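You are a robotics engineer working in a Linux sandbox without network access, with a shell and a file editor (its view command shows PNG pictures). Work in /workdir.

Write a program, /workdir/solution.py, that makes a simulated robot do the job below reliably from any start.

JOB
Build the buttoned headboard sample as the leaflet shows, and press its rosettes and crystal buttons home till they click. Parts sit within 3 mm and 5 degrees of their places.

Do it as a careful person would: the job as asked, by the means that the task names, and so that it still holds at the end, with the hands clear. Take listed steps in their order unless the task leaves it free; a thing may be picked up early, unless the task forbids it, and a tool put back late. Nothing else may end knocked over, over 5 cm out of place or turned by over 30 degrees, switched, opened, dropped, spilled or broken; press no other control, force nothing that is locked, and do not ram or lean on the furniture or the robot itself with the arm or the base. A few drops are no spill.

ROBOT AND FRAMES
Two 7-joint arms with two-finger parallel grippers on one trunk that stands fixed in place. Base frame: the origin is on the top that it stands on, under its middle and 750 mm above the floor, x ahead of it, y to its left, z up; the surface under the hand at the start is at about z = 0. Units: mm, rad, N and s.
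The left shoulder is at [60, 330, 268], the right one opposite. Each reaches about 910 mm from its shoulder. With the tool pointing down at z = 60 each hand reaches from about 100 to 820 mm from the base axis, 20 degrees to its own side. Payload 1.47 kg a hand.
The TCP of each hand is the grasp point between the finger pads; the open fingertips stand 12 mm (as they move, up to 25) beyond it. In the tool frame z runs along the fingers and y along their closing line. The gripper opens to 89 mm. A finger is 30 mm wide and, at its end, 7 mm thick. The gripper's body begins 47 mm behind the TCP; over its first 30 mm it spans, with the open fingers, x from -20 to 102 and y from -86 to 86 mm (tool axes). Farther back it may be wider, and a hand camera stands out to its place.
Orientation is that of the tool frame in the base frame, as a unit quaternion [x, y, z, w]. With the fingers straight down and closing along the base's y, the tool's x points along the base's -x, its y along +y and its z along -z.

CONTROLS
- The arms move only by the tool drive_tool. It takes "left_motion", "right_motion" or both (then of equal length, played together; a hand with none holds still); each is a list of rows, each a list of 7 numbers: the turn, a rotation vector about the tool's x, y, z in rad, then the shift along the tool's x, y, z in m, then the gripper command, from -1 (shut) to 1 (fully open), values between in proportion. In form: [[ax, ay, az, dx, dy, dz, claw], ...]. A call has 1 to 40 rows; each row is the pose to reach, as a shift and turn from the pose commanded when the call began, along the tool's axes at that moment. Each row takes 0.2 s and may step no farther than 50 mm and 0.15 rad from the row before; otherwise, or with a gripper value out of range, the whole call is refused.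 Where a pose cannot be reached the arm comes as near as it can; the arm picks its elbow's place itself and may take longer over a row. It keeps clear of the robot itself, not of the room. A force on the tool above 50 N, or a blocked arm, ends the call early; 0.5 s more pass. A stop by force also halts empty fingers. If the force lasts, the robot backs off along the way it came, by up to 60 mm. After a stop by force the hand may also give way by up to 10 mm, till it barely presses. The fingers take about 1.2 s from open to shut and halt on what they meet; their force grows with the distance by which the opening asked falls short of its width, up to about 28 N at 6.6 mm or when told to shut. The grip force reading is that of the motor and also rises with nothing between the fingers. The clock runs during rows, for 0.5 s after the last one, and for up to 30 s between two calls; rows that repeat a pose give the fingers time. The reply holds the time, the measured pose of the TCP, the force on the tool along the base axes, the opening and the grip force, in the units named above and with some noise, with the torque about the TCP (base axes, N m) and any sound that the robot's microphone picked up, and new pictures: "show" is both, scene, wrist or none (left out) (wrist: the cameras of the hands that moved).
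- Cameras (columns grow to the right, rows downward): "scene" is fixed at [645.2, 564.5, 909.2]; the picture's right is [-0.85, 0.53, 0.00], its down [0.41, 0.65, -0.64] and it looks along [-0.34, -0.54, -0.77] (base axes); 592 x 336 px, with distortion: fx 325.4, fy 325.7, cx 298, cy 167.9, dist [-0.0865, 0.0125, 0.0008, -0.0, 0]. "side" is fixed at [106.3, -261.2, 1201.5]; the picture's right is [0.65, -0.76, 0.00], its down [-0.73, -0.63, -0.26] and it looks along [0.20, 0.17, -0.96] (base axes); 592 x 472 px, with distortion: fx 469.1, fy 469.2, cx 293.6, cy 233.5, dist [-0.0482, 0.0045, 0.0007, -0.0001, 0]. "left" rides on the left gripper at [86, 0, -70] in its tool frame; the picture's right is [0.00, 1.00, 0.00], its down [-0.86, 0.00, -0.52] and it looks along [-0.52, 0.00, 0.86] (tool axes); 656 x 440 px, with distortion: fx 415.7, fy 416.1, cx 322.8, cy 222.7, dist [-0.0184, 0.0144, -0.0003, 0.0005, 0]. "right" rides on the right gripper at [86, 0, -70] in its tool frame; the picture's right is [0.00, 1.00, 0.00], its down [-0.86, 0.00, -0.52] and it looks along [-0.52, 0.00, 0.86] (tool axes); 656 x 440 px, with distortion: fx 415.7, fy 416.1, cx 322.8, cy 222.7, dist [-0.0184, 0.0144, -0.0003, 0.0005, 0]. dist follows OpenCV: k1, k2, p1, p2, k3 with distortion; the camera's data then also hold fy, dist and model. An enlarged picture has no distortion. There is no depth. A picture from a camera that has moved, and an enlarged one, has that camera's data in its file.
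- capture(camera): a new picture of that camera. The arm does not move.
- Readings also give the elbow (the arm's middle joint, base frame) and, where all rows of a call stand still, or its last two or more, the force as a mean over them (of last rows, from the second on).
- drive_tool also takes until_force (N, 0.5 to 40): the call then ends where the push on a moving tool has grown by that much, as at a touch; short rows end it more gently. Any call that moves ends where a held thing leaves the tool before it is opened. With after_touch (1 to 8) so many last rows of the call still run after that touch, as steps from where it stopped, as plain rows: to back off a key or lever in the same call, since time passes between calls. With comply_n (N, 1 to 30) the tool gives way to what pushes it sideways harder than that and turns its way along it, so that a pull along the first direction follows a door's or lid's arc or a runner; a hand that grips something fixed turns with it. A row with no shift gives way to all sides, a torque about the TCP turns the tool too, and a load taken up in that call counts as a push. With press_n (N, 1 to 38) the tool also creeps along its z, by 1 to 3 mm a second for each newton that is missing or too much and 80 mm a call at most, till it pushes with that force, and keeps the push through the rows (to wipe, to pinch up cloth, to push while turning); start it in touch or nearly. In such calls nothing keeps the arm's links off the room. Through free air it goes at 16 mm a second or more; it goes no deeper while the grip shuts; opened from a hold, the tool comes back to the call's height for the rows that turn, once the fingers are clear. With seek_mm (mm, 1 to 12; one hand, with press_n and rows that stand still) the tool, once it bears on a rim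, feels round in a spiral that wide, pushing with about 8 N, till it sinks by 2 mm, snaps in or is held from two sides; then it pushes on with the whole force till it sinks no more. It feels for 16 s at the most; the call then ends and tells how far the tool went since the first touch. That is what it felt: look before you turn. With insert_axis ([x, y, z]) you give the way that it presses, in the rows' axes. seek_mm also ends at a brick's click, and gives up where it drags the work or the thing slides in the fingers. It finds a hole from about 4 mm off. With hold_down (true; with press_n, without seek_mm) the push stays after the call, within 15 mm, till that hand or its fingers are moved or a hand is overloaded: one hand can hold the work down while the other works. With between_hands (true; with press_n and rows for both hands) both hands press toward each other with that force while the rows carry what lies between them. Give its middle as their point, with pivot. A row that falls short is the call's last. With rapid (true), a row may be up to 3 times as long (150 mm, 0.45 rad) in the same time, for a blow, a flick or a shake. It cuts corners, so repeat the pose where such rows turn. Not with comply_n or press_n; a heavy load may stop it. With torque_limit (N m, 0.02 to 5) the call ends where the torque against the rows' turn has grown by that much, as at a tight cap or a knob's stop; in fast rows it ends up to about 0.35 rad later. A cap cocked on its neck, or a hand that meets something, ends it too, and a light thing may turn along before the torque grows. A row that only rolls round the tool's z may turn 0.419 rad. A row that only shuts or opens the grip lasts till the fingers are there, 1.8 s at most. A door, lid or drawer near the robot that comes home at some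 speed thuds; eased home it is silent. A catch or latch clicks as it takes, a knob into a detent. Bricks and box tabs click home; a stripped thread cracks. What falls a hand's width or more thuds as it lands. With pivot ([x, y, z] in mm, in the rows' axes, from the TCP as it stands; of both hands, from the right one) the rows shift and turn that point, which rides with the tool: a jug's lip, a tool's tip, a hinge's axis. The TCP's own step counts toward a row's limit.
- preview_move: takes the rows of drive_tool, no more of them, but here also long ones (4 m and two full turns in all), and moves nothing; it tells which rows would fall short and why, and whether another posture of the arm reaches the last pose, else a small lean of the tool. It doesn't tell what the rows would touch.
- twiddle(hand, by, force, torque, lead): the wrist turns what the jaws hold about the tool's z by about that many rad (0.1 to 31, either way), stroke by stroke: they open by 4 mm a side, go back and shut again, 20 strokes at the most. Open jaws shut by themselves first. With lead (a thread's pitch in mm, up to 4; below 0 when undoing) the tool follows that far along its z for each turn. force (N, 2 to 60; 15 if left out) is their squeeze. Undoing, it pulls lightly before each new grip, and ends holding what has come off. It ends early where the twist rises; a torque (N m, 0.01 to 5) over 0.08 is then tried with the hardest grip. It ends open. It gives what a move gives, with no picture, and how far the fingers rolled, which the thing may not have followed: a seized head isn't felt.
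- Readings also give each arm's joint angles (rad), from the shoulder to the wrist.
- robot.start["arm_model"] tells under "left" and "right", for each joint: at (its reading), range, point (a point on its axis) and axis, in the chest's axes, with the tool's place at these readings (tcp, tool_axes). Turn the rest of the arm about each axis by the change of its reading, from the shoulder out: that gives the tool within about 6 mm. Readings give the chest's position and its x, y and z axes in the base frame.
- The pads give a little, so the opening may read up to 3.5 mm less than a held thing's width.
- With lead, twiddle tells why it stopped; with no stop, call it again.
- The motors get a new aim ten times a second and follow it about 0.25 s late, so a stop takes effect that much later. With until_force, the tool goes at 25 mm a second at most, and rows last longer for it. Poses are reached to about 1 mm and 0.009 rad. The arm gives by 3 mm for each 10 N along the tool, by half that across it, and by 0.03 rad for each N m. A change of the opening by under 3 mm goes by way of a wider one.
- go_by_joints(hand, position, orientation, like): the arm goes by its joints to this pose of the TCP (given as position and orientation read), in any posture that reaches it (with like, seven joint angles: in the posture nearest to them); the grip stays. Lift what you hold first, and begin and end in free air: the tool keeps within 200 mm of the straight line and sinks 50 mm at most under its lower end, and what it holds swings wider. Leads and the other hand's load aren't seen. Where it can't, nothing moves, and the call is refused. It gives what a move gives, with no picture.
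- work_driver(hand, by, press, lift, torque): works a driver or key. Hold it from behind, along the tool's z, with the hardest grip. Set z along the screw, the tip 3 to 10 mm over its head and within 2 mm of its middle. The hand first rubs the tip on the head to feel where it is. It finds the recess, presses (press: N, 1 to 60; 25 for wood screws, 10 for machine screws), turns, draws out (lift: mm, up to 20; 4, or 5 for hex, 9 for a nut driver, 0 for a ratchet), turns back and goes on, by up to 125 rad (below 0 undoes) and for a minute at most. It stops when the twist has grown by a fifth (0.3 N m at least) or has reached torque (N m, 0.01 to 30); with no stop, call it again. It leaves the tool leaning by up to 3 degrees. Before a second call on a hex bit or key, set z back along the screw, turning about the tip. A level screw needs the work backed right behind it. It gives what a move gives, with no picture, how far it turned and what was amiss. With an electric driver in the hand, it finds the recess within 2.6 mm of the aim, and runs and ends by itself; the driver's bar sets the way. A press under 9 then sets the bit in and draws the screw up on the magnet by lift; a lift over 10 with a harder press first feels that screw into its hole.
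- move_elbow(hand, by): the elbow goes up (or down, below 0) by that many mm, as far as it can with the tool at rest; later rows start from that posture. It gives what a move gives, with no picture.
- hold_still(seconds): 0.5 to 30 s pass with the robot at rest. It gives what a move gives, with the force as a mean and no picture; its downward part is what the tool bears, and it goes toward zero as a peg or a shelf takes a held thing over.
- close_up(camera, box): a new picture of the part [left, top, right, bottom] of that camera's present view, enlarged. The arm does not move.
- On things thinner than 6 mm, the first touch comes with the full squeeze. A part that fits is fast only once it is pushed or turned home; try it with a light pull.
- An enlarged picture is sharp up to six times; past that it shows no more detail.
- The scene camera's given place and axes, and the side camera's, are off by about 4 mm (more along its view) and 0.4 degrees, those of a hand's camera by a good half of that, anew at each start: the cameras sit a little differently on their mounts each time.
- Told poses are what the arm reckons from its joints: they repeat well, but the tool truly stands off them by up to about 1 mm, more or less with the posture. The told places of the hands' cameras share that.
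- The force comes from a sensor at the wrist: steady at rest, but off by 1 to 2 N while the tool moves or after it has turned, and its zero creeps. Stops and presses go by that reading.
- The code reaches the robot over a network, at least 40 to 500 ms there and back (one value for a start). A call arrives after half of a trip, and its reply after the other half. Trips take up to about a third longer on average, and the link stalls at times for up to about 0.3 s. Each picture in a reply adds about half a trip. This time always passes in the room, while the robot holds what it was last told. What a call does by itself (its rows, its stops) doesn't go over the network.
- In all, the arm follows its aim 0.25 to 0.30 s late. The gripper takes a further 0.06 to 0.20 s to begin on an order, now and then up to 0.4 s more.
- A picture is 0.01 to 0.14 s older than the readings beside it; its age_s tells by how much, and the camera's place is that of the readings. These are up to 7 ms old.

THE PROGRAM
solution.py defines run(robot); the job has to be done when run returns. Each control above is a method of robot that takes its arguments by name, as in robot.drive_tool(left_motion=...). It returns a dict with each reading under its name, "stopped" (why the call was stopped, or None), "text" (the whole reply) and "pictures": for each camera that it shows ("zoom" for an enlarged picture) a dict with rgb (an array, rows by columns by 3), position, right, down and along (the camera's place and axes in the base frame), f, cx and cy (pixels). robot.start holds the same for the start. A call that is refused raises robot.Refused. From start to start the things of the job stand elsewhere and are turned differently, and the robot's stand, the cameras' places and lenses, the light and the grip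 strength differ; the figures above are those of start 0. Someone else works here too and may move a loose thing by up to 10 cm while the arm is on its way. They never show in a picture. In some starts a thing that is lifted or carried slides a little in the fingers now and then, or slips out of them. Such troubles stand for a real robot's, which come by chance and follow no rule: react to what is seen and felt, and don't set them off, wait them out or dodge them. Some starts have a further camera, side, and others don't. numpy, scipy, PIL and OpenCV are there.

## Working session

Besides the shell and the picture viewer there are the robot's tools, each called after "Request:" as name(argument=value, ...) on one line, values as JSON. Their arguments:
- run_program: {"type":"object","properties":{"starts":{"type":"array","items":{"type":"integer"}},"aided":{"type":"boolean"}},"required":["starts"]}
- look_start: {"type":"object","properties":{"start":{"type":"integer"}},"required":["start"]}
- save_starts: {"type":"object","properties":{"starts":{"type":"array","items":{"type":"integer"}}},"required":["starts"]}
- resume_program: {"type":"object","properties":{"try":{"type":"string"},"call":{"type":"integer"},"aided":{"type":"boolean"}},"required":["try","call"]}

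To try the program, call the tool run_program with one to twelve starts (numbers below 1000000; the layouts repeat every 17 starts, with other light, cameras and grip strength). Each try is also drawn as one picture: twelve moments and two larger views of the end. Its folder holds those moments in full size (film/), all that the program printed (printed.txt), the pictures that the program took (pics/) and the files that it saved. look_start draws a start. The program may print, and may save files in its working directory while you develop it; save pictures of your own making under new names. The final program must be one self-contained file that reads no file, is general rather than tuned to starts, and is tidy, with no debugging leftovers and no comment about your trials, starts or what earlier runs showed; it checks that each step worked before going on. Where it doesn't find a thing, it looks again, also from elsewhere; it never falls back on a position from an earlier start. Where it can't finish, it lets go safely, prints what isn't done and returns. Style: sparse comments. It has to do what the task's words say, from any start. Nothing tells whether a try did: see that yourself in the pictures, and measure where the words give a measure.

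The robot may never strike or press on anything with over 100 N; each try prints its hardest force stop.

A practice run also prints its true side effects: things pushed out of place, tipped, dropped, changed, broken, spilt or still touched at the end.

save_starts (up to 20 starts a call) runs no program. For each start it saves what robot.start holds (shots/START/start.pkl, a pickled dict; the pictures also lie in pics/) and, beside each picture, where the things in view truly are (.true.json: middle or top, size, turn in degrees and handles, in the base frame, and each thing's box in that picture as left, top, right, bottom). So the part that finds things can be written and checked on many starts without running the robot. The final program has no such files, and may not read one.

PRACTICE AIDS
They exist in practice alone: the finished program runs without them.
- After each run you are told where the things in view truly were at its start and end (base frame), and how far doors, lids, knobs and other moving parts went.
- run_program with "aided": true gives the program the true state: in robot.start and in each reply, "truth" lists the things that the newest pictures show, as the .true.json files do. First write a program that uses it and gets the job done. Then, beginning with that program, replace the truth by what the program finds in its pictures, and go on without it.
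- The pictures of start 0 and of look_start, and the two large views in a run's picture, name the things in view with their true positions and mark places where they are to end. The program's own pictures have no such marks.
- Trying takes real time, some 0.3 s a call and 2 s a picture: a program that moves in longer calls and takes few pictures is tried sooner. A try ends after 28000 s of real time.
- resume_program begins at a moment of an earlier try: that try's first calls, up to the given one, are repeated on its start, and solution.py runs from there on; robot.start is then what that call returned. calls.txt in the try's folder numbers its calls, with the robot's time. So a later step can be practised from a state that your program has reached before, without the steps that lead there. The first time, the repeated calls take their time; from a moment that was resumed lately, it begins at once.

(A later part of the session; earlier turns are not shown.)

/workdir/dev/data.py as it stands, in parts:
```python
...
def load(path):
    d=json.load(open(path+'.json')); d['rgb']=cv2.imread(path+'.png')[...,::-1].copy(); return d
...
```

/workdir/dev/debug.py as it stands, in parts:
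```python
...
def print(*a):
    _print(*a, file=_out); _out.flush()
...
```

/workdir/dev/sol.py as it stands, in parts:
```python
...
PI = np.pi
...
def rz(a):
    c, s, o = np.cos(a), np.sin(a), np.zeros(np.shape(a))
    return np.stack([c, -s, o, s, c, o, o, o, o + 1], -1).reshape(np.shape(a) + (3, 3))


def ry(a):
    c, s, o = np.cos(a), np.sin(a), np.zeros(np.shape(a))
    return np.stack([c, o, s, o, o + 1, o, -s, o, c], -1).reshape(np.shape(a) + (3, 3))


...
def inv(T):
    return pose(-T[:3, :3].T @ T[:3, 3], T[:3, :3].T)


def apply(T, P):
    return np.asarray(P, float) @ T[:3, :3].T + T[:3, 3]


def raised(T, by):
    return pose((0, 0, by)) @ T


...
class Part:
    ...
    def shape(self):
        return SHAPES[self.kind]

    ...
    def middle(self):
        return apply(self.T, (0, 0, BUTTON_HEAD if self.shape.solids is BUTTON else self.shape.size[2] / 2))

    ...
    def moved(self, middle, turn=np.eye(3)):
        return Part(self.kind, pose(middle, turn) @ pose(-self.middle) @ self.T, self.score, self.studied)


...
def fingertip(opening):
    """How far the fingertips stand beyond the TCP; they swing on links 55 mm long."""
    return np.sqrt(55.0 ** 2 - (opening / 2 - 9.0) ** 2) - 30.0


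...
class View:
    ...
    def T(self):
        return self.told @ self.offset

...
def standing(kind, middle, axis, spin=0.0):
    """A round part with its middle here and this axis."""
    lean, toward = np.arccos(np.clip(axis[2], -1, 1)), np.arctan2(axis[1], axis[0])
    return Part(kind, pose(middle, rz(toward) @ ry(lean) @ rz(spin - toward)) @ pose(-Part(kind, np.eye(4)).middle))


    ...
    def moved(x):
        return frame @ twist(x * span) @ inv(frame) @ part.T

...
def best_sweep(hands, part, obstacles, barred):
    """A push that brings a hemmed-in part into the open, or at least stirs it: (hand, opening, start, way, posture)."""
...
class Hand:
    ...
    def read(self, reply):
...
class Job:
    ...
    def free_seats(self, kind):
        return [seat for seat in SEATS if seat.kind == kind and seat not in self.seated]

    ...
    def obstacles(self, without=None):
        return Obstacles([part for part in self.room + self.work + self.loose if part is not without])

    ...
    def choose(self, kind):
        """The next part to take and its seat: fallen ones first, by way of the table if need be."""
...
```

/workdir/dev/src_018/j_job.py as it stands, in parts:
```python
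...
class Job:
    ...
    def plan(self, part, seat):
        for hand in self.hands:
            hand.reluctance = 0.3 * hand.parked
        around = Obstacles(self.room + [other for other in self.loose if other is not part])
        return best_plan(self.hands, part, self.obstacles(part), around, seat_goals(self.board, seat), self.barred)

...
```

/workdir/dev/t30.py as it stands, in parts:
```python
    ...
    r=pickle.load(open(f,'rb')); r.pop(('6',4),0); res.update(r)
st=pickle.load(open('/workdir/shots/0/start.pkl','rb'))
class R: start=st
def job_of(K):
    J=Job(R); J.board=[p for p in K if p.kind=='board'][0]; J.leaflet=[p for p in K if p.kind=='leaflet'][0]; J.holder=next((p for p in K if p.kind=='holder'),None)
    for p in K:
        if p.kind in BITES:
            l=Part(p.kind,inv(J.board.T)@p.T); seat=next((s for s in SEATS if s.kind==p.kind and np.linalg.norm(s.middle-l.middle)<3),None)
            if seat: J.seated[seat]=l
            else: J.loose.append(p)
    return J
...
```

View /workdir/runs/033_start209/film.png

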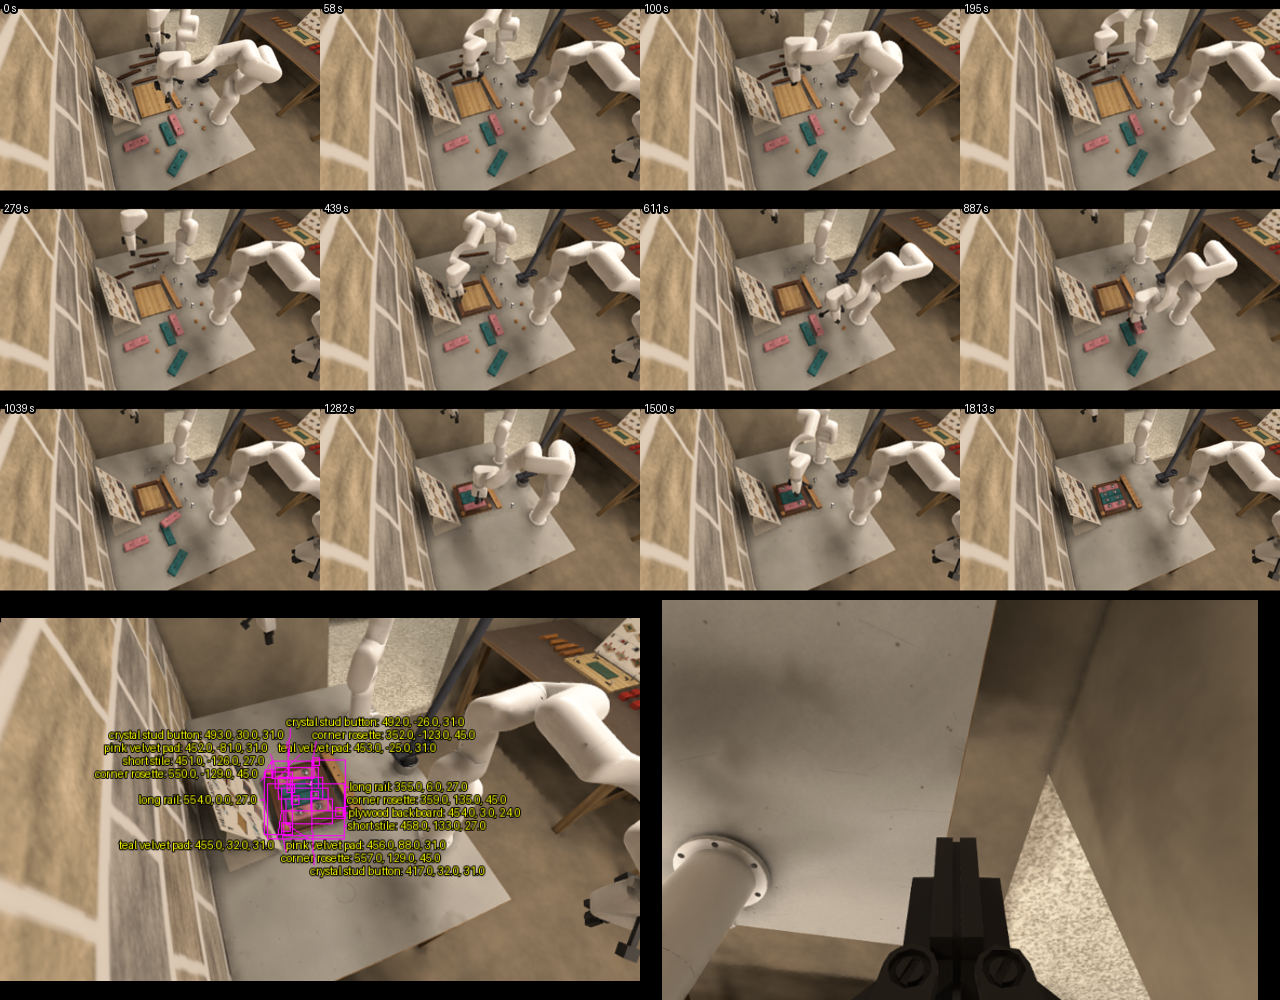

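Request:
run_program(starts=[210,211,212,213,214,215])

```text
start 210: the program ran to its end; ended at 1399 s after 702 calls; force stops 0; side effects: none; picture: runs/034_start210/film.png
truly, at the start (base frame, mm): plywood backboard middle [468.0, 5.0, 24.0], turned -95.0 degrees; short stile middle [445.0, -193.0, 9.0], turned -6.0 degrees; long rail middle [310.0, -324.0, 9.0], turned 175.0 degrees; short stile middle [445.0, -258.0, 9.0], turned 0.0 degrees; long rail middle [470.0, -417.0, 9.0], turned -14.0 degrees; pink velvet pad middle [373.0, 259.0, 13.0], turned 4.0 degrees; teal velvet pad middle [283.0, 283.0, 13.0], turned -4.0 degrees; teal velvet pad middle [472.0, 291.0, 13.0], turned 1.0 degrees; pink velvet pad middle [409.0, 451.0, 13.0], turned -104.0 degrees; corner rosette middle [597.0, 236.0, 9.0], turned 152.0 degrees; corner rosette middle [238.0, 449.0, 9.0], turned -121.0 degrees; corner rosette middle [549.0, 399.0, 9.0], turned 55.0 degrees; corner rosette middle [604.0, 384.0, 9.0], turned -5.0 degrees; crystal stud button middle [143.0, 189.0, 25.0], turned -10.0 degrees; crystal stud button middle [197.0, 201.0, 25.0], turned -24.0 degrees; crystal stud button middle [282.0, 137.0, 31.0], turned 86.0 degrees
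truly, at the end (base frame, mm): plywood backboard middle [468.0, 5.0, 24.0], turned -95.0 degrees; short stile middle [479.0, 134.0, 27.0], turned -5.0 degrees; long rail middle [369.0, 13.0, 27.0], turned -95.0 degrees; short stile middle [458.0, -125.0, 27.0], turned -5.0 degrees; long rail middle [567.0, -4.0, 27.0], turned 85.0 degrees; pink velvet pad middle [462.0, -78.0, 31.0], turned 85.0 degrees; teal velvet pad middle [466.0, -22.0, 31.0], turned -95.0 degrees; teal velvet pad middle [470.0, 34.0, 31.0], turned 85.0 degrees; pink velvet pad middle [476.0, 89.0, 31.0], turned -95.0 degrees; corner rosette middle [556.0, -132.0, 45.0], turned -62.0 degrees; corner rosette middle [359.0, -116.0, 45.0], turned -5.0 degrees; corner rosette middle [380.0, 141.0, 45.0], turned 21.0 degrees; corner rosette middle [578.0, 125.0, 45.0], turned -11.0 degrees; crystal stud button middle [508.0, 30.0, 31.0], turned 106.0 degrees; crystal stud button middle [513.0, 86.0, 31.0], turned 119.0 degrees; crystal stud button middle [437.0, 92.0, 31.0], turned 54.0 degrees
The headboard is built.

start 211: the program ran to its end; ended at 1038 s after 424 calls; force stops 0; side effects: none; picture: runs/034_start211/film.png
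truly, at the start (base frame, mm): plywood backboard middle [450.0, 282.0, 24.0], turned -90.0 degrees; short stile middle [456.0, 81.0, 9.0], turned 9.0 degrees; long rail middle [408.0, -83.0, 9.0], turned -1.0 degrees; short stile middle [480.0, 5.0, 9.0], turned -1.0 degrees; long rail middle [420.0, -134.0, 9.0], turned 0.0 degrees; pink velvet pad middle [420.0, 548.0, 13.0], turned -8.0 degrees; teal velvet pad middle [283.0, 520.0, 13.0], turned 2.0 degrees; teal velvet pad middle [242.0, 722.0, 13.0], turned 102.0 degrees; pink velvet pad middle [646.0, 624.0, 13.0], turned -46.0 degrees; corner rosette middle [177.0, 411.0, 9.0], turned -39.0 degrees; corner rosette middle [478.0, 807.0, 9.0], turned 57.0 degrees; corner rosette middle [419.0, 679.0, 9.0], turned 134.0 degrees; corner rosette middle [504.0, 720.0, 9.0], turned 173.0 degrees; crystal stud button middle [254.0, 400.0, 25.0], turned -79.0 degrees; crystal stud button middle [164.0, 224.0, 25.0], turned 72.0 degrees; crystal stud button middle [189.0, 155.0, 25.0], turned 145.0 degrees
truly, at the end (base frame, mm): plywood backboard middle [450.0, 282.0, 24.0], turned -90.0 degrees; short stile middle [450.0, 152.0, 27.0], turned 0.0 degrees; long rail middle [350.0, 282.0, 27.0], turned 90.0 degrees; short stile middle [450.0, 411.0, 27.0], turned 180.0 degrees; long rail middle [548.0, 282.0, 27.0], turned 90.0 degrees; pink velvet pad middle [420.0, 548.0, 13.0], turned -8.0 degrees; teal velvet pad middle [283.0, 520.0, 13.0], turned 2.0 degrees; teal velvet pad middle [242.0, 722.0, 13.0], turned 102.0 degrees; pink velvet pad middle [646.0, 624.0, 13.0], turned -46.0 degrees; corner rosette middle [387.0, 183.0, 32.0], turned -82.0 degrees; corner rosette middle [549.0, 153.0, 45.0],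 turned -150.0 degrees; corner rosette middle [351.0, 411.0, 45.0], turned 104.0 degrees; corner rosette middle [549.0, 411.0, 45.0], turned -157.0 degrees; crystal stud button middle [254.0, 400.0, 25.0], turned -79.0 degrees; crystal stud button middle [164.0, 224.0, 25.0], turned 72.0 degrees; crystal stud button middle [189.0, 155.0, 25.0], turned 145.0 degrees
stile: the stile slipped out
rail: the rail slipped out
rosette: the rosette slipped out
Stopped: no hand gets at a rosette.
Not seated: 1 x rosette, 2 x pink pad, 2 x teal pad, 8 x button

start 212: the program ran to its end; ended at 1500 s after 688 calls; force stops 0; side effects: none; picture: runs/034_start212/film.png
truly, at the start (base frame, mm): plywood backboard middle [442.0, -106.0, 24.0], turned -91.0 degrees; short stile middle [471.0, -297.0, 9.0], turned -5.0 degrees; long rail middle [612.0, -433.0, 9.0], turned -9.0 degrees; short stile middle [445.0, -358.0, 9.0], turned 0.0 degrees; long rail middle [407.0, -567.0, 9.0], turned 171.0 degrees; pink velvet pad middle [354.0, 145.0, 13.0], turned -2.0 degrees; teal velvet pad middle [280.0, 175.0, 13.0], turned 0.0 degrees; teal velvet pad middle [475.0, 176.0, 13.0], turned 3.0 degrees; pink velvet pad middle [731.0, 286.0, 13.0], turned 157.0 degrees; corner rosette middle [91.0, 161.0, 9.0], turned 94.0 degrees; corner rosette middle [370.0, 373.0, 9.0], turned -106.0 degrees; corner rosette middle [182.0, 194.0, 9.0], turned 109.0 degrees; corner rosette middle [197.0, 369.0, 9.0], turned 58.0 degrees; crystal stud button middle [163.0, -33.0, 25.0], turned -145.0 degrees; crystal stud button middle [577.0, 127.0, 25.0], turned -129.0 degrees; crystal stud button middle [171.0, -109.0, 25.0], turned 52.0 degrees
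truly, at the end (base frame, mm): plywood backboard middle [442.0, -106.0, 24.0], turned -91.0 degrees; short stile middle [445.0, 24.0, 27.0], turned -1.0 degrees; long rail middle [541.0, -108.0, 27.0], turned 89.0 degrees; short stile middle [439.0, -236.0, 27.0], turned -1.0 degrees; long rail middle [342.0, -104.0, 27.0], turned -91.0 degrees; pink velvet pad middle [440.0, -190.0, 31.0], turned 89.0 degrees; teal velvet pad middle [440.0, -134.0, 31.0], turned 89.0 degrees; teal velvet pad middle [443.0, -77.0, 31.0], turned 89.0 degrees; pink velvet pad middle [445.0, -21.0, 31.0], turned 89.0 degrees; corner rosette middle [340.0, -233.0, 45.0], turned 123.0 degrees; corner rosette middle [544.0, 21.0, 45.0], turned -77.0 degrees; corner rosette middle [538.0, -237.0, 45.0], turned 19.0 degrees; corner rosette middle [346.0, 25.0, 45.0], turned 117.0 degrees; crystal stud button middle [406.0, -21.0, 31.0], turned 61.0 degrees; crystal stud button middle [482.0, -22.0, 31.0], turned -102.0 degrees; crystal stud button middle [404.0, -77.0, 31.0], turned 81.0 degrees
rosette: no free way
The headboard is built.

start 213: the program ran to its end; ended at 1531 s after 667 calls; force stops 0; side effects: none; picture: runs/034_start213/film.png
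truly, at the start (base frame, mm): plywood backboard middle [456.0, -2.0, 24.0], turned -86.0 degrees; short stile middle [433.0, -204.0, 9.0], turned 2.0 degrees; long rail middle [477.0, -489.0, 9.0], turned -31.0 degrees; short stile middle [438.0, -263.0, 9.0], turned 1.0 degrees; long rail middle [418.0, -346.0, 9.0], turned -8.0 degrees; pink velvet pad middle [379.0, 260.0, 13.0], turned -2.0 degrees; teal velvet pad middle [197.0, 321.0, 13.0], turned -27.0 degrees; teal velvet pad middle [454.0, 275.0, 13.0], turned 0.0 degrees; pink velvet pad middle [598.0, 296.0, 13.0], turned 124.0 degrees; corner rosette middle [327.0, 447.0, 9.0], turned 118.0 degrees; corner rosette middle [495.0, 411.0, 9.0], turned 73.0 degrees; corner rosette middle [688.0, 418.0, 9.0], turned -23.0 degrees; corner rosette middle [526.0, 184.0, 9.0], turned -31.0 degrees; crystal stud button middle [311.0, 262.0, 25.0], turned -7.0 degrees; crystal stud button middle [222.0, 100.0, 25.0], turned 15.0 degrees; crystal stud button middle [221.0, -60.0, 25.0], turned 168.0 degrees
truly, at the end (base frame, mm): plywood backboard middle [457.0, -2.0, 24.0], turned -86.0 degrees; short stile middle [448.0, 127.0, 27.0], turned 4.0 degrees; long rail middle [556.0, 4.0, 27.0], turned 94.0 degrees; short stile middle [465.0, -131.0, 27.0], turned 4.0 degrees; long rail middle [357.0, -8.0, 27.0], turned 94.0 degrees; pink velvet pad middle [452.0, 83.0, 31.0], turned -86.0 degrees; teal velvet pad middle [457.0, -30.0, 31.0], turned -87.0 degrees; teal velvet pad middle [456.0, 27.0, 31.0], turned 94.0 degrees; pink velvet pad middle [463.0, -87.0, 31.0], turned 94.0 degrees; corner rosette middle [350.0, 120.0, 45.0], turned 91.0 degrees; corner rosette middle [366.0, -137.0, 45.0],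 turned -73.0 degrees; corner rosette middle [564.0, -125.0, 45.0], turned 126.0 degrees; corner rosette middle [547.0, 133.0, 45.0], turned -148.0 degrees; crystal stud button middle [489.0, 85.0, 31.0], turned 22.0 degrees; crystal stud button middle [493.0, 28.0, 31.0], turned -43.0 degrees; crystal stud button middle [421.0, -33.0, 31.0], turned -69.0 degrees
button: no free way
The headboard is built.

start 214: the program ran to its end; ended at 1431 s after 725 calls; force stops 0; side effects: none; picture: runs/034_start214/film.png
truly, at the start (base frame, mm): plywood backboard middle [467.0, 9.0, 24.0], turned -85.0 degrees; short stile middle [452.0, -201.0, 9.0], turned -4.0 degrees; long rail middle [442.0, -317.0, 9.0], turned 3.0 degrees; short stile middle [445.0, -258.0, 9.0], turned 0.0 degrees; long rail middle [413.0, -444.0, 9.0], turned 171.0 degrees; pink velvet pad middle [156.0, 39.0, 13.0], turned 13.0 degrees; teal velvet pad middle [319.0, 297.0, 13.0], turned -132.0 degrees; teal velvet pad middle [456.0, 273.0, 13.0], turned 6.0 degrees; pink velvet pad middle [540.0, 283.0, 13.0], turned -2.0 degrees; corner rosette middle [339.0, 520.0, 9.0], turned 147.0 degrees; corner rosette middle [649.0, 294.0, 9.0], turned -114.0 degrees; corner rosette middle [389.0, 469.0, 9.0], turned -7.0 degrees; corner rosette middle [465.0, 511.0, 9.0], turned -25.0 degrees; crystal stud button middle [172.0, 254.0, 25.0], turned -56.0 degrees; crystal stud button middle [303.0, 118.0, 23.0], turned -173.0 degrees; crystal stud button middle [279.0, 55.0, 31.0], turned 90.0 degrees
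truly, at the end (base frame, mm): plywood backboard middle [467.0, 9.0, 24.0], turned -85.0 degrees; short stile middle [457.0, 138.0, 27.0], turned 5.0 degrees; long rail middle [567.0, 19.0, 27.0], turned 95.0 degrees; short stile middle [478.0, -120.0, 27.0], turned 5.0 degrees; long rail middle [368.0, 1.0, 27.0], turned -85.0 degrees; pink velvet pad middle [474.0, -75.0, 31.0], turned 95.0 degrees; teal velvet pad middle [471.0, -19.0, 31.0], turned -85.0 degrees; teal velvet pad middle [465.0, 38.0, 31.0], turned 95.0 degrees; pink velvet pad middle [460.0, 94.0, 31.0], turned -85.0 degrees; corner rosette middle [357.0, 129.0, 45.0], turned 129.0 degrees; corner rosette middle [577.0, -111.0, 45.0], turned 40.0 degrees; corner rosette middle [380.0, -128.0, 45.0], turned -155.0 degrees; corner rosette middle [555.0, 146.0, 45.0], turned 9.0 degrees; crystal stud button middle [498.0, 97.0, 31.0], turned 125.0 degrees; crystal stud button middle [422.0, 90.0, 31.0], turned -175.0 degrees; crystal stud button middle [427.0, 34.0, 31.0], turned 155.0 degrees
button: the button isn't as it was
The headboard is built.

start 215: the program ran to its end; ended at 1525 s after 742 calls; force stops 0; side effects: none; picture: runs/034_start215/film.png
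truly, at the start (base frame, mm): plywood backboard middle [448.0, 199.0, 24.0], turned -92.0 degrees; short stile middle [459.0, -20.0, 9.0], turned 6.0 degrees; long rail middle [500.0, -98.0, 9.0], turned 4.0 degrees; short stile middle [146.0, 4.0, 9.0], turned 66.0 degrees; long rail middle [339.0, -219.0, 9.0], turned 180.0 degrees; pink velvet pad middle [198.0, 458.0, 13.0], turned 88.0 degrees; teal velvet pad middle [243.0, 644.0, 13.0], turned -35.0 degrees; teal velvet pad middle [454.0, 475.0, 13.0], turned 0.0 degrees; pink velvet pad middle [648.0, 511.0, 13.0], turned -107.0 degrees; corner rosette middle [613.0, 619.0, 9.0], turned -24.0 degrees; corner rosette middle [508.0, 637.0, 9.0], turned -65.0 degrees; corner rosette middle [350.0, 456.0, 9.0], turned -2.0 degrees; corner rosette middle [372.0, 643.0, 9.0], turned 97.0 degrees; crystal stud button middle [330.0, 506.0, 25.0], turned 21.0 degrees; crystal stud button middle [202.0, 207.0, 25.0], turned 171.0 degrees; crystal stud button middle [153.0, 226.0, 25.0], turned 82.0 degrees
truly, at the end (base frame, mm): plywood backboard middle [443.0, 200.0, 24.0], turned -92.0 degrees; short stile middle [439.0, 70.0, 27.0], turned -2.0 degrees; long rail middle [542.0, 197.0, 27.0], turned 88.0 degrees; short stile middle [448.0, 329.0, 27.0], turned 178.0 degrees; long rail middle [343.0, 203.0, 27.0], turned -92.0 degrees; pink velvet pad middle [441.0, 116.0, 31.0], turned 88.0 degrees; teal velvet pad middle [442.0, 172.0, 31.0], turned -92.0 degrees; teal velvet pad middle [443.0, 229.0, 31.0], turned -92.0 degrees; pink velvet pad middle [446.0, 285.0, 31.0], turned 88.0 degrees; corner rosette middle [538.0, 68.0, 45.0], turned 125.0 degrees; corner rosette middle [546.0, 326.0, 45.0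], turned -37.0 degrees; corner rosette middle [340.0, 74.0, 45.0], turned -155.0 degrees; corner rosette middle [348.0, 332.0, 45.0], turned 66.0 degrees; crystal stud button middle [484.0, 283.0, 31.0], turned 50.0 degrees; crystal stud button middle [404.0, 173.0, 31.0], turned 79.0 degrees; crystal stud button middle [480.0, 170.0, 31.0], turned 110.0 degrees
button: no free way
button: no free way
button: no free way
button: no free way
The headboard is built.
```

```bash
cd /workdir; md5sum solution.py; ls runs/034_start211/pics/*.png | tail -14; tail -32 runs/034_start211/calls.txt
```

```text
803a4d29055b444283bcfe7b9468855f  solution.py
runs/034_start211/pics/437_left.png
runs/034_start211/pics/439_left.png
runs/034_start211/pics/442_left.png
runs/034_start211/pics/444_left.png
runs/034_start211/pics/446_left.png
runs/034_start211/pics/449_left.png
runs/034_start211/pics/459_left.png
runs/034_start211/pics/461_left.png
runs/034_start211/pics/463_left.png
runs/034_start211/pics/466_right.png
runs/034_start211/pics/469_right.png
runs/034_start211/pics/471_right.png
runs/034_start211/pics/473_right.png
runs/034_start211/pics/475_right.png
393 908.5 s go_by_joints
394 908.9 s capture
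395 911.7 s go_by_joints
396 912.0 s capture
397 916.6 s go_by_joints
398 916.9 s capture
399 941.7 s drive_tool
400 945.0 s go_by_joints
401 946.6 s drive_tool
402 953.9 s drive_tool
403 955.8 s drive_tool
404 960.6 s drive_tool
405 962.5 s drive_tool
406 966.4 s go_by_joints
407 966.7 s capture
408 969.1 s go_by_joints
409 969.5 s capture
410 973.7 s go_by_joints
411 974.0 s capture
412 978.2 s go_by_joints
413 982.5 s go_by_joints
414 982.9 s capture
415 988.5 s go_by_joints
416 990.7 s drive_tool
417 991.0 s capture
418 995.6 s go_by_joints
419 996.0 s capture
420 998.9 s go_by_joints
421 999.2 s capture
422 1003.9 s go_by_joints
423 1004.2 s capture
424 1037.3 s go_by_joints
```

```bash
cd /workdir; cat > dev/t46.py <<'EOF'
"""crops round a point from a run's own pictures: RUN x,y,z first last"""
import sys,json,glob,cv2,numpy as np
run=sys.argv[1]; P=np.array(sys.argv[2].split(','),float); a,b=int(sys.argv[3]),int(sys.argv[4]); ims=[]
for f in sorted(glob.glob(f'/workdir/runs/{run}/pics/*.png'),key=lambda f:int(f.split('/')[-1].split('_')[0])):
    n=int(f.split('/')[-1].split('_')[0])
    if not a<=n<=b: continue
    j=json.load(open(f[:-4]+'.json')); im=cv2.imread(f)
    R=np.array([j['right'],j['down'],j['along']]); d=R@(P-j['position'])
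    if d[2]<50: continue
    u=d[:2]/d[2]*j['f']+(j['cx'],j['cy']); r=int(70*j['f']/d[2])
    if not(0<u[0]<656 and 0<u[1]<440): continue
    c=cv2.resize(cv2.getRectSubPix(im,(2*r,2*r),tuple(map(float,u))),(320,320),interpolation=cv2.INTER_CUBIC)
    cv2.putText(c,f.split('/')[-1],(4,16),0,.5,(0,255,255)); ims.append(c)
ims=ims[-12:]; ims+=[ims[0]*0]*(-len(ims)%4)
cv2.imwrite('/workdir/dev/m.png',np.vstack([np.hstack(ims[i:i+4]) for i in range(0,len(ims),4)]))
EOF
python3 dev/t46.py 034_start211 387,183,32 425 480; sed -n 365,402p runs/034_start211/calls.txt | tr '\n' ';'
```

```text
365 842.4 s drive_tool;366 848.9 s drive_tool;367 850.3 s drive_tool;368 854.6 s drive_tool;369 859.8 s go_by_joints;370 861.6 s drive_tool;371 861.9 s capture;372 862.5 s preview_move;373 867.4 s drive_tool;374 867.7 s capture;375 869.1 s drive_tool;376 872.6 s drive_tool;377 874.2 s drive_tool;378 876.3 s drive_tool;379 881.2 s drive_tool;380 883.5 s go_by_joints;381 885.4 s drive_tool;382 888.4 s go_by_joints;383 888.7 s capture;384 891.1 s go_by_joints;385 891.4 s capture;386 893.8 s go_by_joints;387 894.1 s capture;388 897.1 s go_by_joints;389 897.5 s capture;390 901.5 s go_by_joints;391 903.7 s drive_tool;392 904.0 s capture;393 908.5 s go_by_joints;394 908.9 s capture;395 911.7 s go_by_joints;396 912.0 s capture;397 916.6 s go_by_joints;398 916.9 s capture;399 941.7 s drive_tool;400 945.0 s go_by_joints;401 946.6 s drive_tool;402 953.9 s drive_tool;
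```

View /workdir/dev/m.png

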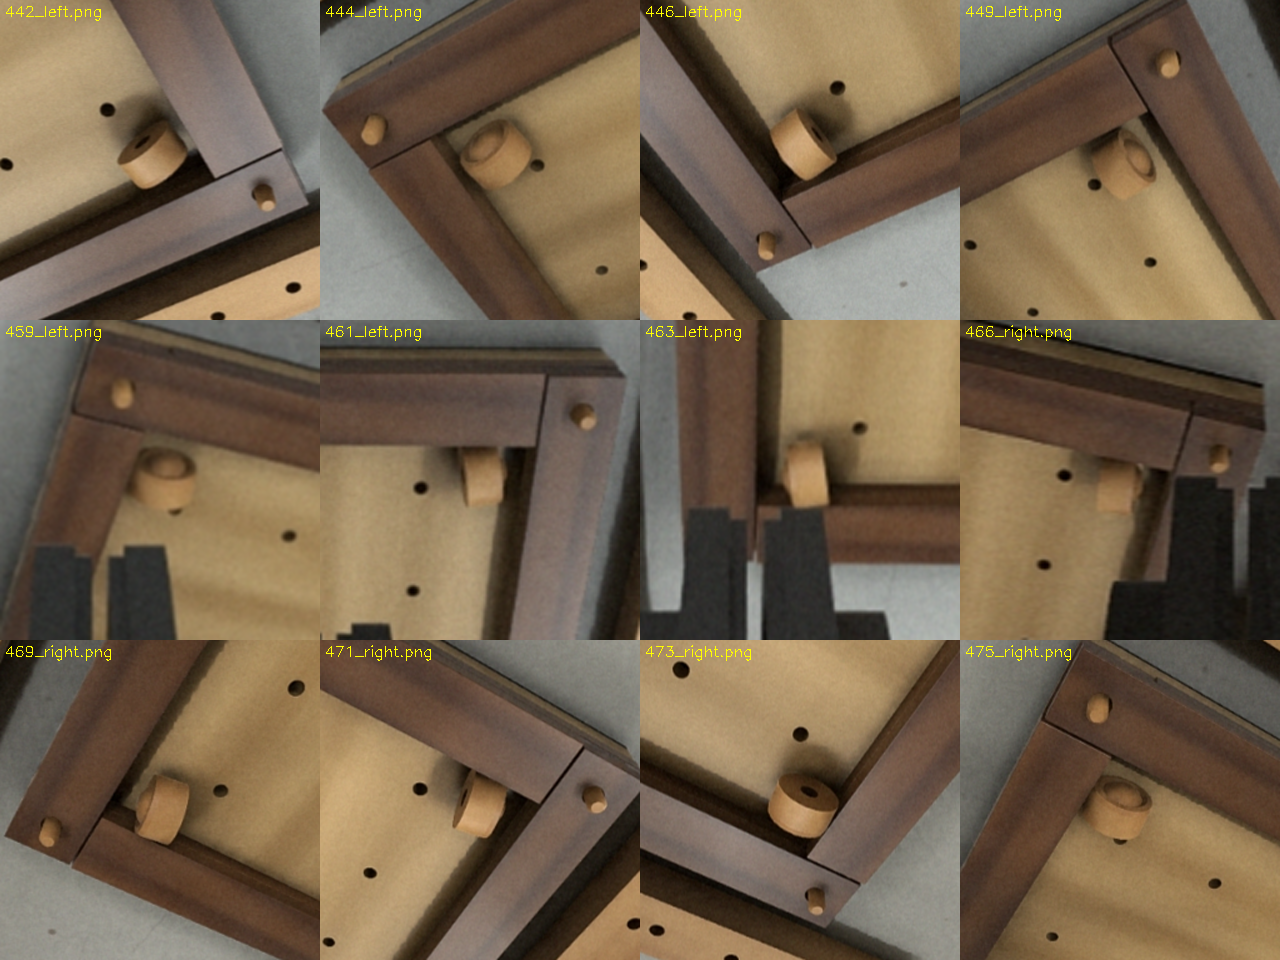

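```bash
cd /workdir/dev; cat x_slip.py; echo ------; cat x_flip.py | head -60; echo ------; cat lg.py; cat build.sh
```

```text
import os
_start = int(os.getcwd().split('start')[-1]); _rng = np.random.default_rng(_start)
_P = {'stile': 0.2, 'rail': 0.2, 'rosette': 0.3, 'pink pad': 0.2, 'teal pad': 0.2, 'button': 0.35}; _left = [6 * (_start >= 17)]
_pick, _swing = Job.pick, Hand.swing
def _picked(job, plan):
    _pick(job, plan)
    plan.hand.doomed = _left[0] > 0 and not plan.part.studied and _rng.random() < _P[plan.part.kind]
def _swung(hand, T, posture):
    if hand.load and getattr(hand, 'doomed', 0):
        hand.doomed = False; _left[0] -= 1; f = _rng.choice([0, _rng.random(), _rng.random(), 1])
        q = hand.joints + f * (posture - hand.joints); _, _, R, p = (v[0] for v in hand.arm.joints_at(q[None]))
        d = unit(T[:3, 3] - hand.T[:3, 3]) * 25 * (0 < f < 1)
        if f: _swing(hand, pose(p, R), q)
        rows = hand.rows([pose(d) @ hand.T], 10)
        for r in rows: r[6] = min(1, 2 * (hand.width + 12) / 89 - 1)
        trace('FORCED DROP', hand.load.kind, hand.T[:3, 3], 'f %.2f' % f)
        load, hand.load = hand.load, None
        hand.read(hand.robot.drive_tool(**{hand.name + '_motion': rows + rows[-1:] * 3}))
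        hand.load = load; hand.move(hand.T)
        trace('NOT DROPPED')
    return _swing(hand, T, posture)
Job.pick, Hand.swing = _picked, _swung
------


# dev: turn a long part upside down (or drop it on its edge) on purpose, then let the program recover
import os
_start = int(os.getcwd().split('start')[-1])
_whole = _run
def _run(robot):
    if _start >= 17: return _whole(robot)
    job = Job(robot); job.first_look()
    kind = ('stile', 'rail', 'teal pad')[_start % 3]; edge = _start // 3 % 2 and kind != 'teal pad'
    def step():
        try: job.advance(kind)
        except (Setback, robot.Refused) as s:
            trace('SETBACK', s); job.lost = getattr(s, 'lost', None) or job.lost
    if _start % 17 == 12:
        kind = 'button'; job.loose = [p for p in job.loose]; keep = [p for p in job.spare(kind) if not p.studied]
        job.spare = lambda k: [p for p in job.loose if p.kind == k and p not in keep]
        def put(hand, seat): raise Stuck('would seat now')
        job.put = put
        try:
            for n in range(16): step()
        except Stuck as s: trace('END', s)
        return job.withdraw()
    for n in range(4):
        try:
            plan = job.aside(job.spare(kind)); job.pick(plan); break
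        except Setback as s:
            trace('SETBACK', s); job.lost = s.lost or job.lost
            if job.lost: lost, job.lost = job.lost, None; job.search(kind, lost)
    hand = plan.hand; h = hand.load.shape.size[2] / 2
    if edge:
        obstacles = job.obstacles()
        goal, _ = job.carry(hand, job.rests(hand, kind, obstacles), obstacles, 60)
        P = hand.held; G = inv(hand.load.T); side = np.sign(P.T[:3, 1] @ (hand.arm.shoulder - P.middle))
        def at(a, z): return pose((*P.middle[:2], z), P.T[:3, :3]) @ rolled(-side * a) @ pose((0, 0, -h)) @ G
        hand.move(at(0.4, 70), at(0.8, 70), at(1.25, 70), until_force=8); hand.move(at(1.25, 50), until_force=8, step=5)
        job.lost = hand.held; hand.load = None; hand.open_to(70); hand.move(hand.T @ STAND_OFF); hand.move(raised(hand.T, 100)); hand.move(at(0, 200))
    else:
        hand.load.T = hand.load.T @ pose((0, 0, h)) @ rolled(PI) @ pose((0, 0, -h))
        try: job.turn_over(hand)
        except Setback as s: trace('SETBACK', s); job.lost = s.lost
    trace('PREPARED', kind, edge)
    for n in range(12):
        spare = [p for p in job.spare(kind) if p.studied]
        trace('state', n, [(p.middle, p.upper_side) for p in spare], [bool(h.load) for h in job.hands])
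        if spare and not spare[0].upper_side and not job.lost: break
        step()
    job.withdraw()
------
"""lg.py RUN call [call...] [-k zoom] [-full]: overlays of the logged fits"""
from data import *
import sol
class Log:
    def __init__(s,run):
        s.raw,s.off,s.fits=pickle.load(open(f'/workdir/runs/{run}/log.pkl','rb')); s.cache={}; s.whites={}; s.run=run
    def view(s,i):
        if i not in s.cache:
            h,p,o,t=s.raw[i]; p=dict(p); p['rgb']=cv2.imdecode(p['rgb'],1)[...,::-1].copy(); v=View(p,np.ones(3),s.off[h],o); v.white=p.get('white',np.maximum(s.white(h)*220/255,np.percentile(v.rgb[::4, ::4], 99.7, axis=(0, 1)))); v.truth=t; v.id=i; v.hand=h
            if len(s.cache)>40: s.cache.clear()
            s.cache[i]=v
        return s.cache[i]
    def white(s,h):
        if h not in s.whites:
            W=WhiteBalance(); W.learn(cv2.imread(f'/workdir/runs/{s.run}/pics/000_{h}.png')[...,::-1]); s.whites[h]=255*(np.minimum(W.gains,1) if s.run>='030' else np.ones(3))
        return s.whites[h]
    def cases(s,who=None,kind=None,calls=None):
        for c,w,ids,parts,span,others,frame,out in s.fits:
            if (who and w not in who) or (kind and kind not in parts[0][0]) or (calls and c not in calls): continue
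            P=[Part(k,T) for k,T in parts]; O=[next((p for p in P if p.kind==k and np.allclose(p.T,T)),None) or Part(k,T) for k,T in others]
            yield c,w,[s.view(i) for i in ids],P,span,O,frame,out
if __name__=='__main__':
    L=Log(sys.argv[1]); calls=[int(a) for a in sys.argv[2:] if a.isdigit()]; ims=[]; lab=[]; full='-full' in sys.argv
    for c in calls:
        cs=list(L.cases(calls=[c]))
        if not cs: ims.append(L.view(c).rgb[...,::-1]); lab.append(c)
        for c,w,V,P,span,O,frame,(D,q,n) in cs:
            if w=='track' and '-track' not in sys.argv: continue
            M={p:Part(p.kind,D@p.T) for p in P}
            ims.append(overlay(V[-1],list(M.values()),[M.get(o,o) for o in O],k=2 if full else 4,crop=not full)); lab.append(f'{c} {w} {q:.2f}')
    n=len(ims); cols=min(n,2 if full or n==4 else 3); w=750 if full else 480
    sheet(ims,cols,w,int(w*.68) if full else w,lab)
#!/bin/bash
# build.sh [extra files...] : solution.py = src/*.py + extras ; build.sh final : strips #dbg lines
cd /workdir; cat dev/src/*.py > dev/sol.py
if [ "$1" = final ]; then grep -v '#dbg$' dev/sol.py > solution.py; else cat dev/sol.py "$@" > solution.py; fi
echo 'def trace(*a): print(*a)' >> dev/sol.py
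```

```bash
cd /workdir/dev; cat > t47.py <<'EOF'
"""coverage of fallen small parts: RUN kind seed count"""
from lg import *
import time
np.set_printoptions(precision=1,suppress=True)
st=pickle.load(open('/workdir/shots/0/start.pkl','rb'))
class R: start=st
src=open('t30.py').read(); exec(src[src.index('def job_of'):src.index("if __name__")])
def scene(run,kind):
    fits=pickle.load(open(f'/workdir/runs/{run}/log.pkl','rb'))[2]
    for c,w,ids,parts,span,others,frame,out in fits:
        ks=[k for k,_ in others]
        if 'leaflet' in ks and parts[0][0]==kind:
            J=job_of([Part(k,T) for k,T in others])
            if len(J.free_seats(kind))<=(2 if kind=='rosette' else 4): return [Part(k,T) for k,T in others]
def cases(run,kind,seed,count):
    K=scene(run,kind); rng=np.random.default_rng(seed); J=job_of(K); O=J.obstacles(); n=0
    while n<count:
        where=rng.choice(['in','in','out','out','gap'] if kind=='rosette' else ['pad','out','out','gap','gap'])
        if where=='in': p,floor=apply(J.board.T,(rng.uniform(-65,65),rng.uniform(-95,95),0)),18
        elif where=='pad': p,floor=apply(J.board.T,(rng.uniform(-95,95),rng.uniform(-125,125),0)),42
        elif where=='gap': p,floor=apply(J.board.T,(rng.uniform(-150,-128),rng.uniform(-145,145),0)),0
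        else: p,floor=apply(J.board.T,(rng.uniform(-260,200),rng.uniform(-230,230),0)),0
        lean=rng.choice([0,0,1.57,1.57,2.85] if kind=='rosette' else [1.24,1.24,1.24,2.75]); axis=rz(rng.uniform(-PI,PI))@ry(lean)@(0,0,1)
        part=standing(kind,p,axis); part=part.moved(part.middle+(0,0,floor-part.lowest))
        gap=lambda q: O.gap(apply(raised(q.T,2),q.shape.cloud))
        if gap(part)<.5 or O.gap(part.middle[None])<5: continue
        ways=[J.board.T[:3,i]*rng.choice([-1,1]) for i in rng.permutation(2)][:rng.choice([1,2])] if where!='pad' else []
        for way in ways:
            for _ in range(80):
                q=part.moved(part.middle+way)
                if gap(q)<.3: break
                part=q
        if O.gap(apply(raised(part.T,2),part.shape.cloud)[apply(part.T,part.shape.cloud)[:,2]>floor+5])>6 and where=='out': continue
        part.studied=True; n+=1; yield K,where,part
if __name__=='__main__':
    run,kind,seed,count=sys.argv[1],sys.argv[2],int(sys.argv[3]),int(sys.argv[4]); only=[int(a) for a in sys.argv[5:]]
    for i,(K,where,part) in enumerate(cases(run,kind,seed,count)):
        if only and i not in only: continue
        J=job_of(K); J.loose.append(part); J.spare=lambda k:[part]; t=time.time(); plan,seat=J.choose(kind); t1=time.time()
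        s=None if plan else best_sweep(J.hands,part,J.obstacles(part),[]); l=Part(kind,inv(J.board.T)@part.T)
        what=('seat' if seat else 'aside' if plan.part is part else 'blocker')+' %.1f'%plan.cost if plan else 'sweep o%d z%.0f %s'%(s[1],s[2][2,3]-fingertip(s[1])-part.lowest,s[3]) if s else 'STUCK'
        print(i,where,l.middle,'axis',l.T[:3,2],what,'%.0f+%.0fs'%(t1-t,time.time()-t1),flush=True)
EOF
(timeout 560 python3 t47.py 032_start101 rosette 0 30 > /tmp/o1.txt 2>&1 & timeout 560 python3 t47.py 032_start101 button 0 30 > /tmp/o2.txt 2>&1; wait); cat /tmp/o1.txt /tmp/o2.txt
```

```text
0 in [68.7 99.3 27.2] axis [ 0.1  0.3 -1. ] STUCK 6+14s
1 in [15.4 67.9 27.2] axis [-0.3 -0.  -1. ] aside 8.4 4+0s
2 in [  5.4 -99.1  27.2] axis [ 0.2 -0.1 -1. ] sweep o85 z5 [-38.8   9.7   0. ] 4+4s
3 in [70.1 96.9 32. ] axis [ 0.7 -0.7  0. ] STUCK 3+22s
4 in [ 70.6 -44.2  32. ] axis [ 0.7 -0.7  0. ] sweep o85 z5 [-37.1 114.1   0. ] 3+4s
5 in [61.5 13.6 27.2] axis [ 0.1 -0.3 -1. ] sweep o85 z5 [-24.4  54.8   0. ] 3+5s
6 out [-204.1 -123.9    9. ] axis [0. 0. 1.] seat 1.0 1+0s
7 in [-69.3 -55.5  27. ] axis [0. 0. 1.] seat 1.4 1+0s
8 in [70.3 22.8 32. ] axis [-1.   0.1  0. ] aside 5.0 3+0s
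9 in [-49.5 -39.9  31.9] axis [-0.9  0.5  0. ] aside 2.8 3+0s
10 in [-20.6  13.3  27.2] axis [-0.3  0.1 -1. ] aside 8.3 3+0s
11 in [-71.8 -22.6  32. ] axis [-0.9  0.5  0. ] sweep o85 z18 [16.6 78.3  0. ] 3+7s
12 in [ 52.5 -63.6  27. ] axis [0. 0. 1.] seat 0.6 0+0s
13 in [ 33.9 -97.8  27.2] axis [-0.2  0.2 -1. ] sweep o0 z11 [-60.   0.   0.] 4+5s
14 in [68.6 80.9 32. ] axis [0.1 1.  0. ] sweep o85 z5 [-12.4  38.    0. ] 3+17s
15 out [129.7 108.2   9. ] axis [0. 0. 1.] seat 1.8 1+0s
16 out [-186.1  180.7   14. ] axis [0.9 0.4 0. ] blocker 2.3 8+0s
17 in [40.4 14.8 31.9] axis [0.8 0.6 0. ] aside 2.8 3+0s
18 gap [-134.  -104.5    9. ] axis [0. 0. 1.] sweep o85 z5 [  -0. -100.    0.] 18+1s
19 in [-69.2 -78.6  32. ] axis [-0.2  1.   0. ] sweep o85 z18 [ 15.  -37.1   0. ] 3+16s
20 in [-39.9 -82.1  27. ] axis [0. 0. 1.] seat 0.6 0+0s
21 in [ 68.6 -20.4  27.2] axis [ 0.2  0.2 -1. ] sweep o85 z5 [-27.4  75.2   0. ] 5+6s
22 in [-53.7  98.6  27.2] axis [-0.1  0.3 -1. ] sweep o85 z11 [-38.5 -11.    0. ] 4+8s
23 in [26.5 99.  27. ] axis [0. 0. 1.] seat 1.4 1+0s
24 in [61.6 80.7 27.2] axis [ 0.   0.3 -1. ] sweep o85 z5 [ 32.4 -23.5   0. ] 4+4s
25 in [26.2 40.8 27.2] axis [-0.   0.3 -1. ] aside 8.4 4+0s
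26 in [-68.4 -84.5  27. ] axis [0. 0. 1.] sweep o0 z11 [  6.9 -39.4   0. ] 11+10s
27 out [ -71.7 -160.5    9.2] axis [ 0.1  0.3 -1. ] sweep o85 z11 [158.4 -22.3   0. ] 4+5s
28 out [-197.4   24.    14. ] axis [ 0.1 -1.   0. ] blocker 0.5 5+0s
29 in [68.  75.8 32. ] axis [-0.9 -0.5  0. ] sweep o85 z11 [ 26.8 -29.7   0. ] 4+7s
Traceback (most recent call last):
  File "/workdir/dev/t47.py", line 37, in <module>
    for i,(K,where,part) in enumerate(cases(run,kind,seed,count)):
                            ~~~~~~~~~^^^^^^^^^^^^^^^^^^^^^^^^^^^^
  File "/workdir/dev/t47.py", line 16, in cases
    K=scene(run,kind); rng=np.random.default_rng(seed); J=job_of(K); O=J.obstacles(); n=0
                                                          ~~~~~~^^^
  File "<string>", line 2, in job_of
TypeError: 'NoneType' object is not iterable
```

```bash
cd /workdir/dev; sed -i "s/and parts\[0\]\[0\]==kind:/and parts[0][0]==kind.replace('button','crystal'):/" t47.py; (timeout 400 python3 t47.py 032_start101 button 0 24 > /tmp/o1.txt 2>&1 & timeout 400 python3 t47.py 032_start88 button 1 24 > /tmp/o2.txt 2>&1; wait); cat /tmp/o1.txt /tmp/o2.txt
```

```text
0 pad [78.4 26.7 52.5] axis [ 0.1  0.4 -0.9] aside 3.4 5+0s
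1 pad [ -14.7 -117.9   57.8] axis [-0.7 -0.6  0.3] seat 5.7 0+0s
2 pad [28.  28.8 57.8] axis [ 0.7 -0.7  0.3] seat 6.1 0+0s
3 out [183.1 -14.   15.8] axis [ 0.8 -0.5  0.3] sweep o0 z18 [15.  37.1  0. ] 3+2s
4 pad [ 86.9 -87.8  52.5] axis [-0.4  0.1 -0.9] aside 3.1 5+0s
5 pad [-89.6  54.8  57.8] axis [-0.9 -0.1  0.3] seat 1.9 0+0s
6 pad [  2.4 107.3  52.5] axis [-0.4 -0.1 -0.9] aside 3.5 8+0s
7 out [108.2 161.2  10.5] axis [ 0.2 -0.3 -0.9] aside 5.4 5+0s
8 out [188.9 195.8  15.8] axis [0.1 0.9 0.3] sweep o0 z18 [  9.7 -38.8   0. ] 4+6s
9 out [  82.8 -160.1   10.5] axis [-0.   0.4 -0.9] aside 3.9 6+0s
10 out [189.  121.4  15.8] axis [ 0.9 -0.2  0.3] sweep o0 z18 [-6.3 59.7  0. ] 4+3s
11 out [131.9 -86.1  15.8] axis [0.3 0.9 0.3] sweep o0 z5 [  3.5 -99.9   0. ] 4+2s
12 pad [-14.4 119.9  52.5] axis [-0.4  0.1 -0.9] aside 3.4 5+0s
13 out [ -71.7 -160.5   10.5] axis [ 0.1  0.4 -0.9] aside 3.7 4+0s
14 pad [-58.7 118.9  57.8] axis [-0.8 -0.6  0.3] aside 3.1 4+0s
15 pad [ 49.5 -97.5  57.8] axis [0.7 0.6 0.3] seat 6.1 0+0s
16 pad [21.7 48.5 57.8] axis [0.8 0.4 0.3] seat 6.0 0+0s
17 pad [ 20.3 -77.1  52.5] axis [-0.3 -0.2 -0.9] aside 3.4 5+0s
18 out [131.9 127.8  10.5] axis [ 0.4  0.  -0.9] aside 11.5 7+0s
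19 pad [ 82.5 -15.1  57.8] axis [-0.1  0.9  0.3] seat 4.0 0+0s
20 pad [-92.4 -16.5  57.8] axis [-0.   0.9  0.3] seat 5.1 0+0s
21 pad [53.2 92.1 57.8] axis [ 0.3 -0.9  0.3] seat 6.0 0+0s
22 pad [43.8 17.  57.8] axis [-0.7  0.6  0.3] seat 6.2 0+0s
23 out [-139.4  189.4   15.8] axis [ 0.8 -0.5  0.3] sweep o85 z5 [-27.8  28.8   0. ] 5+6s
0 out [ 169.2 -163.7   15.8] axis [-0.9  0.3  0.3] STUCK 3+13s
1 out [140.2 122.8  15.8] axis [ 0.  -0.9  0.3] sweep o0 z11 [ 0. 80.  0.] 4+6s
2 pad [ 54.5 -77.1  57.8] axis [-0.3  0.9  0.3] seat 6.1 0+0s
3 out [-222.5  239.4   15.8] axis [-0.6  0.7  0.3] sweep o85 z11 [-29.7  26.8   0. ] 3+13s
4 pad [-48.3  67.1  57.8] axis [-0.3 -0.9  0.3] seat 6.2 0+0s
5 pad [-34.8  47.8  57.8] axis [-0.4 -0.8  0.3] seat 6.1 0+0s
6 out [-331.3 -189.3   15.8] axis [ 0.8 -0.5  0.3] seat 2.5 0+0s
7 pad [-81.1 -60.5  57.8] axis [-0.1  0.9  0.3] seat 5.4 0+0s
8 pad [-70.6 -30.9  57.8] axis [ 0.8 -0.5  0.3] aside 1.5 3+0s
9 pad [-56.4 -54.   57.8] axis [ 0.3 -0.9  0.3] aside 2.0 3+0s
10 out [-199.   -77.2   15.8] axis [-0.2  0.9  0.3] sweep o85 z5 [ -19.5 -138.6    0. ] 3+8s
11 out [188.4 137.6  15.8] axis [0.4 0.9 0.3] STUCK 3+14s
12 pad [ 83.8 -74.7  57.8] axis [-0.9  0.1  0.3] seat 6.1 0+0s
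13 pad [-40.4  70.7  57.8] axis [-0.  -0.9  0.3] seat 6.1 0+0s
14 out [ 172.9 -146.    15.8] axis [0.9 0.  0.3] STUCK 3+16s
15 pad [ 35.2 -85.9  57.8] axis [ 0.7 -0.6  0.3] seat 6.2 0+0s
16 pad [-79.4 -70.9  57.8] axis [ 0.8 -0.5  0.3] seat 3.9 0+0s
17 pad [ 73.1 -45.8  57.8] axis [-0.9 -0.1  0.3] seat 7.0 0+0s
18 out [-231.3  196.3   15.8] axis [0.7 0.6 0.3] STUCK 3+20s
19 pad [58.4 71.7 57.8] axis [-0.8  0.5  0.3] seat 6.5 0+0s
20 pad [ 36.6 -84.1  57.8] axis [-0.9 -0.1  0.3] seat 6.1 0+0s
21 out [175.7  68.   15.8] axis [-0.9  0.3  0.3] STUCK 4+14s
22 pad [-85.1 -72.2  57.8] axis [-0.6 -0.7  0.3] seat 4.2 0+0s
23 pad [61.7 61.5 57.8] axis [-0.7 -0.7  0.3] seat 6.1 0+0s
```

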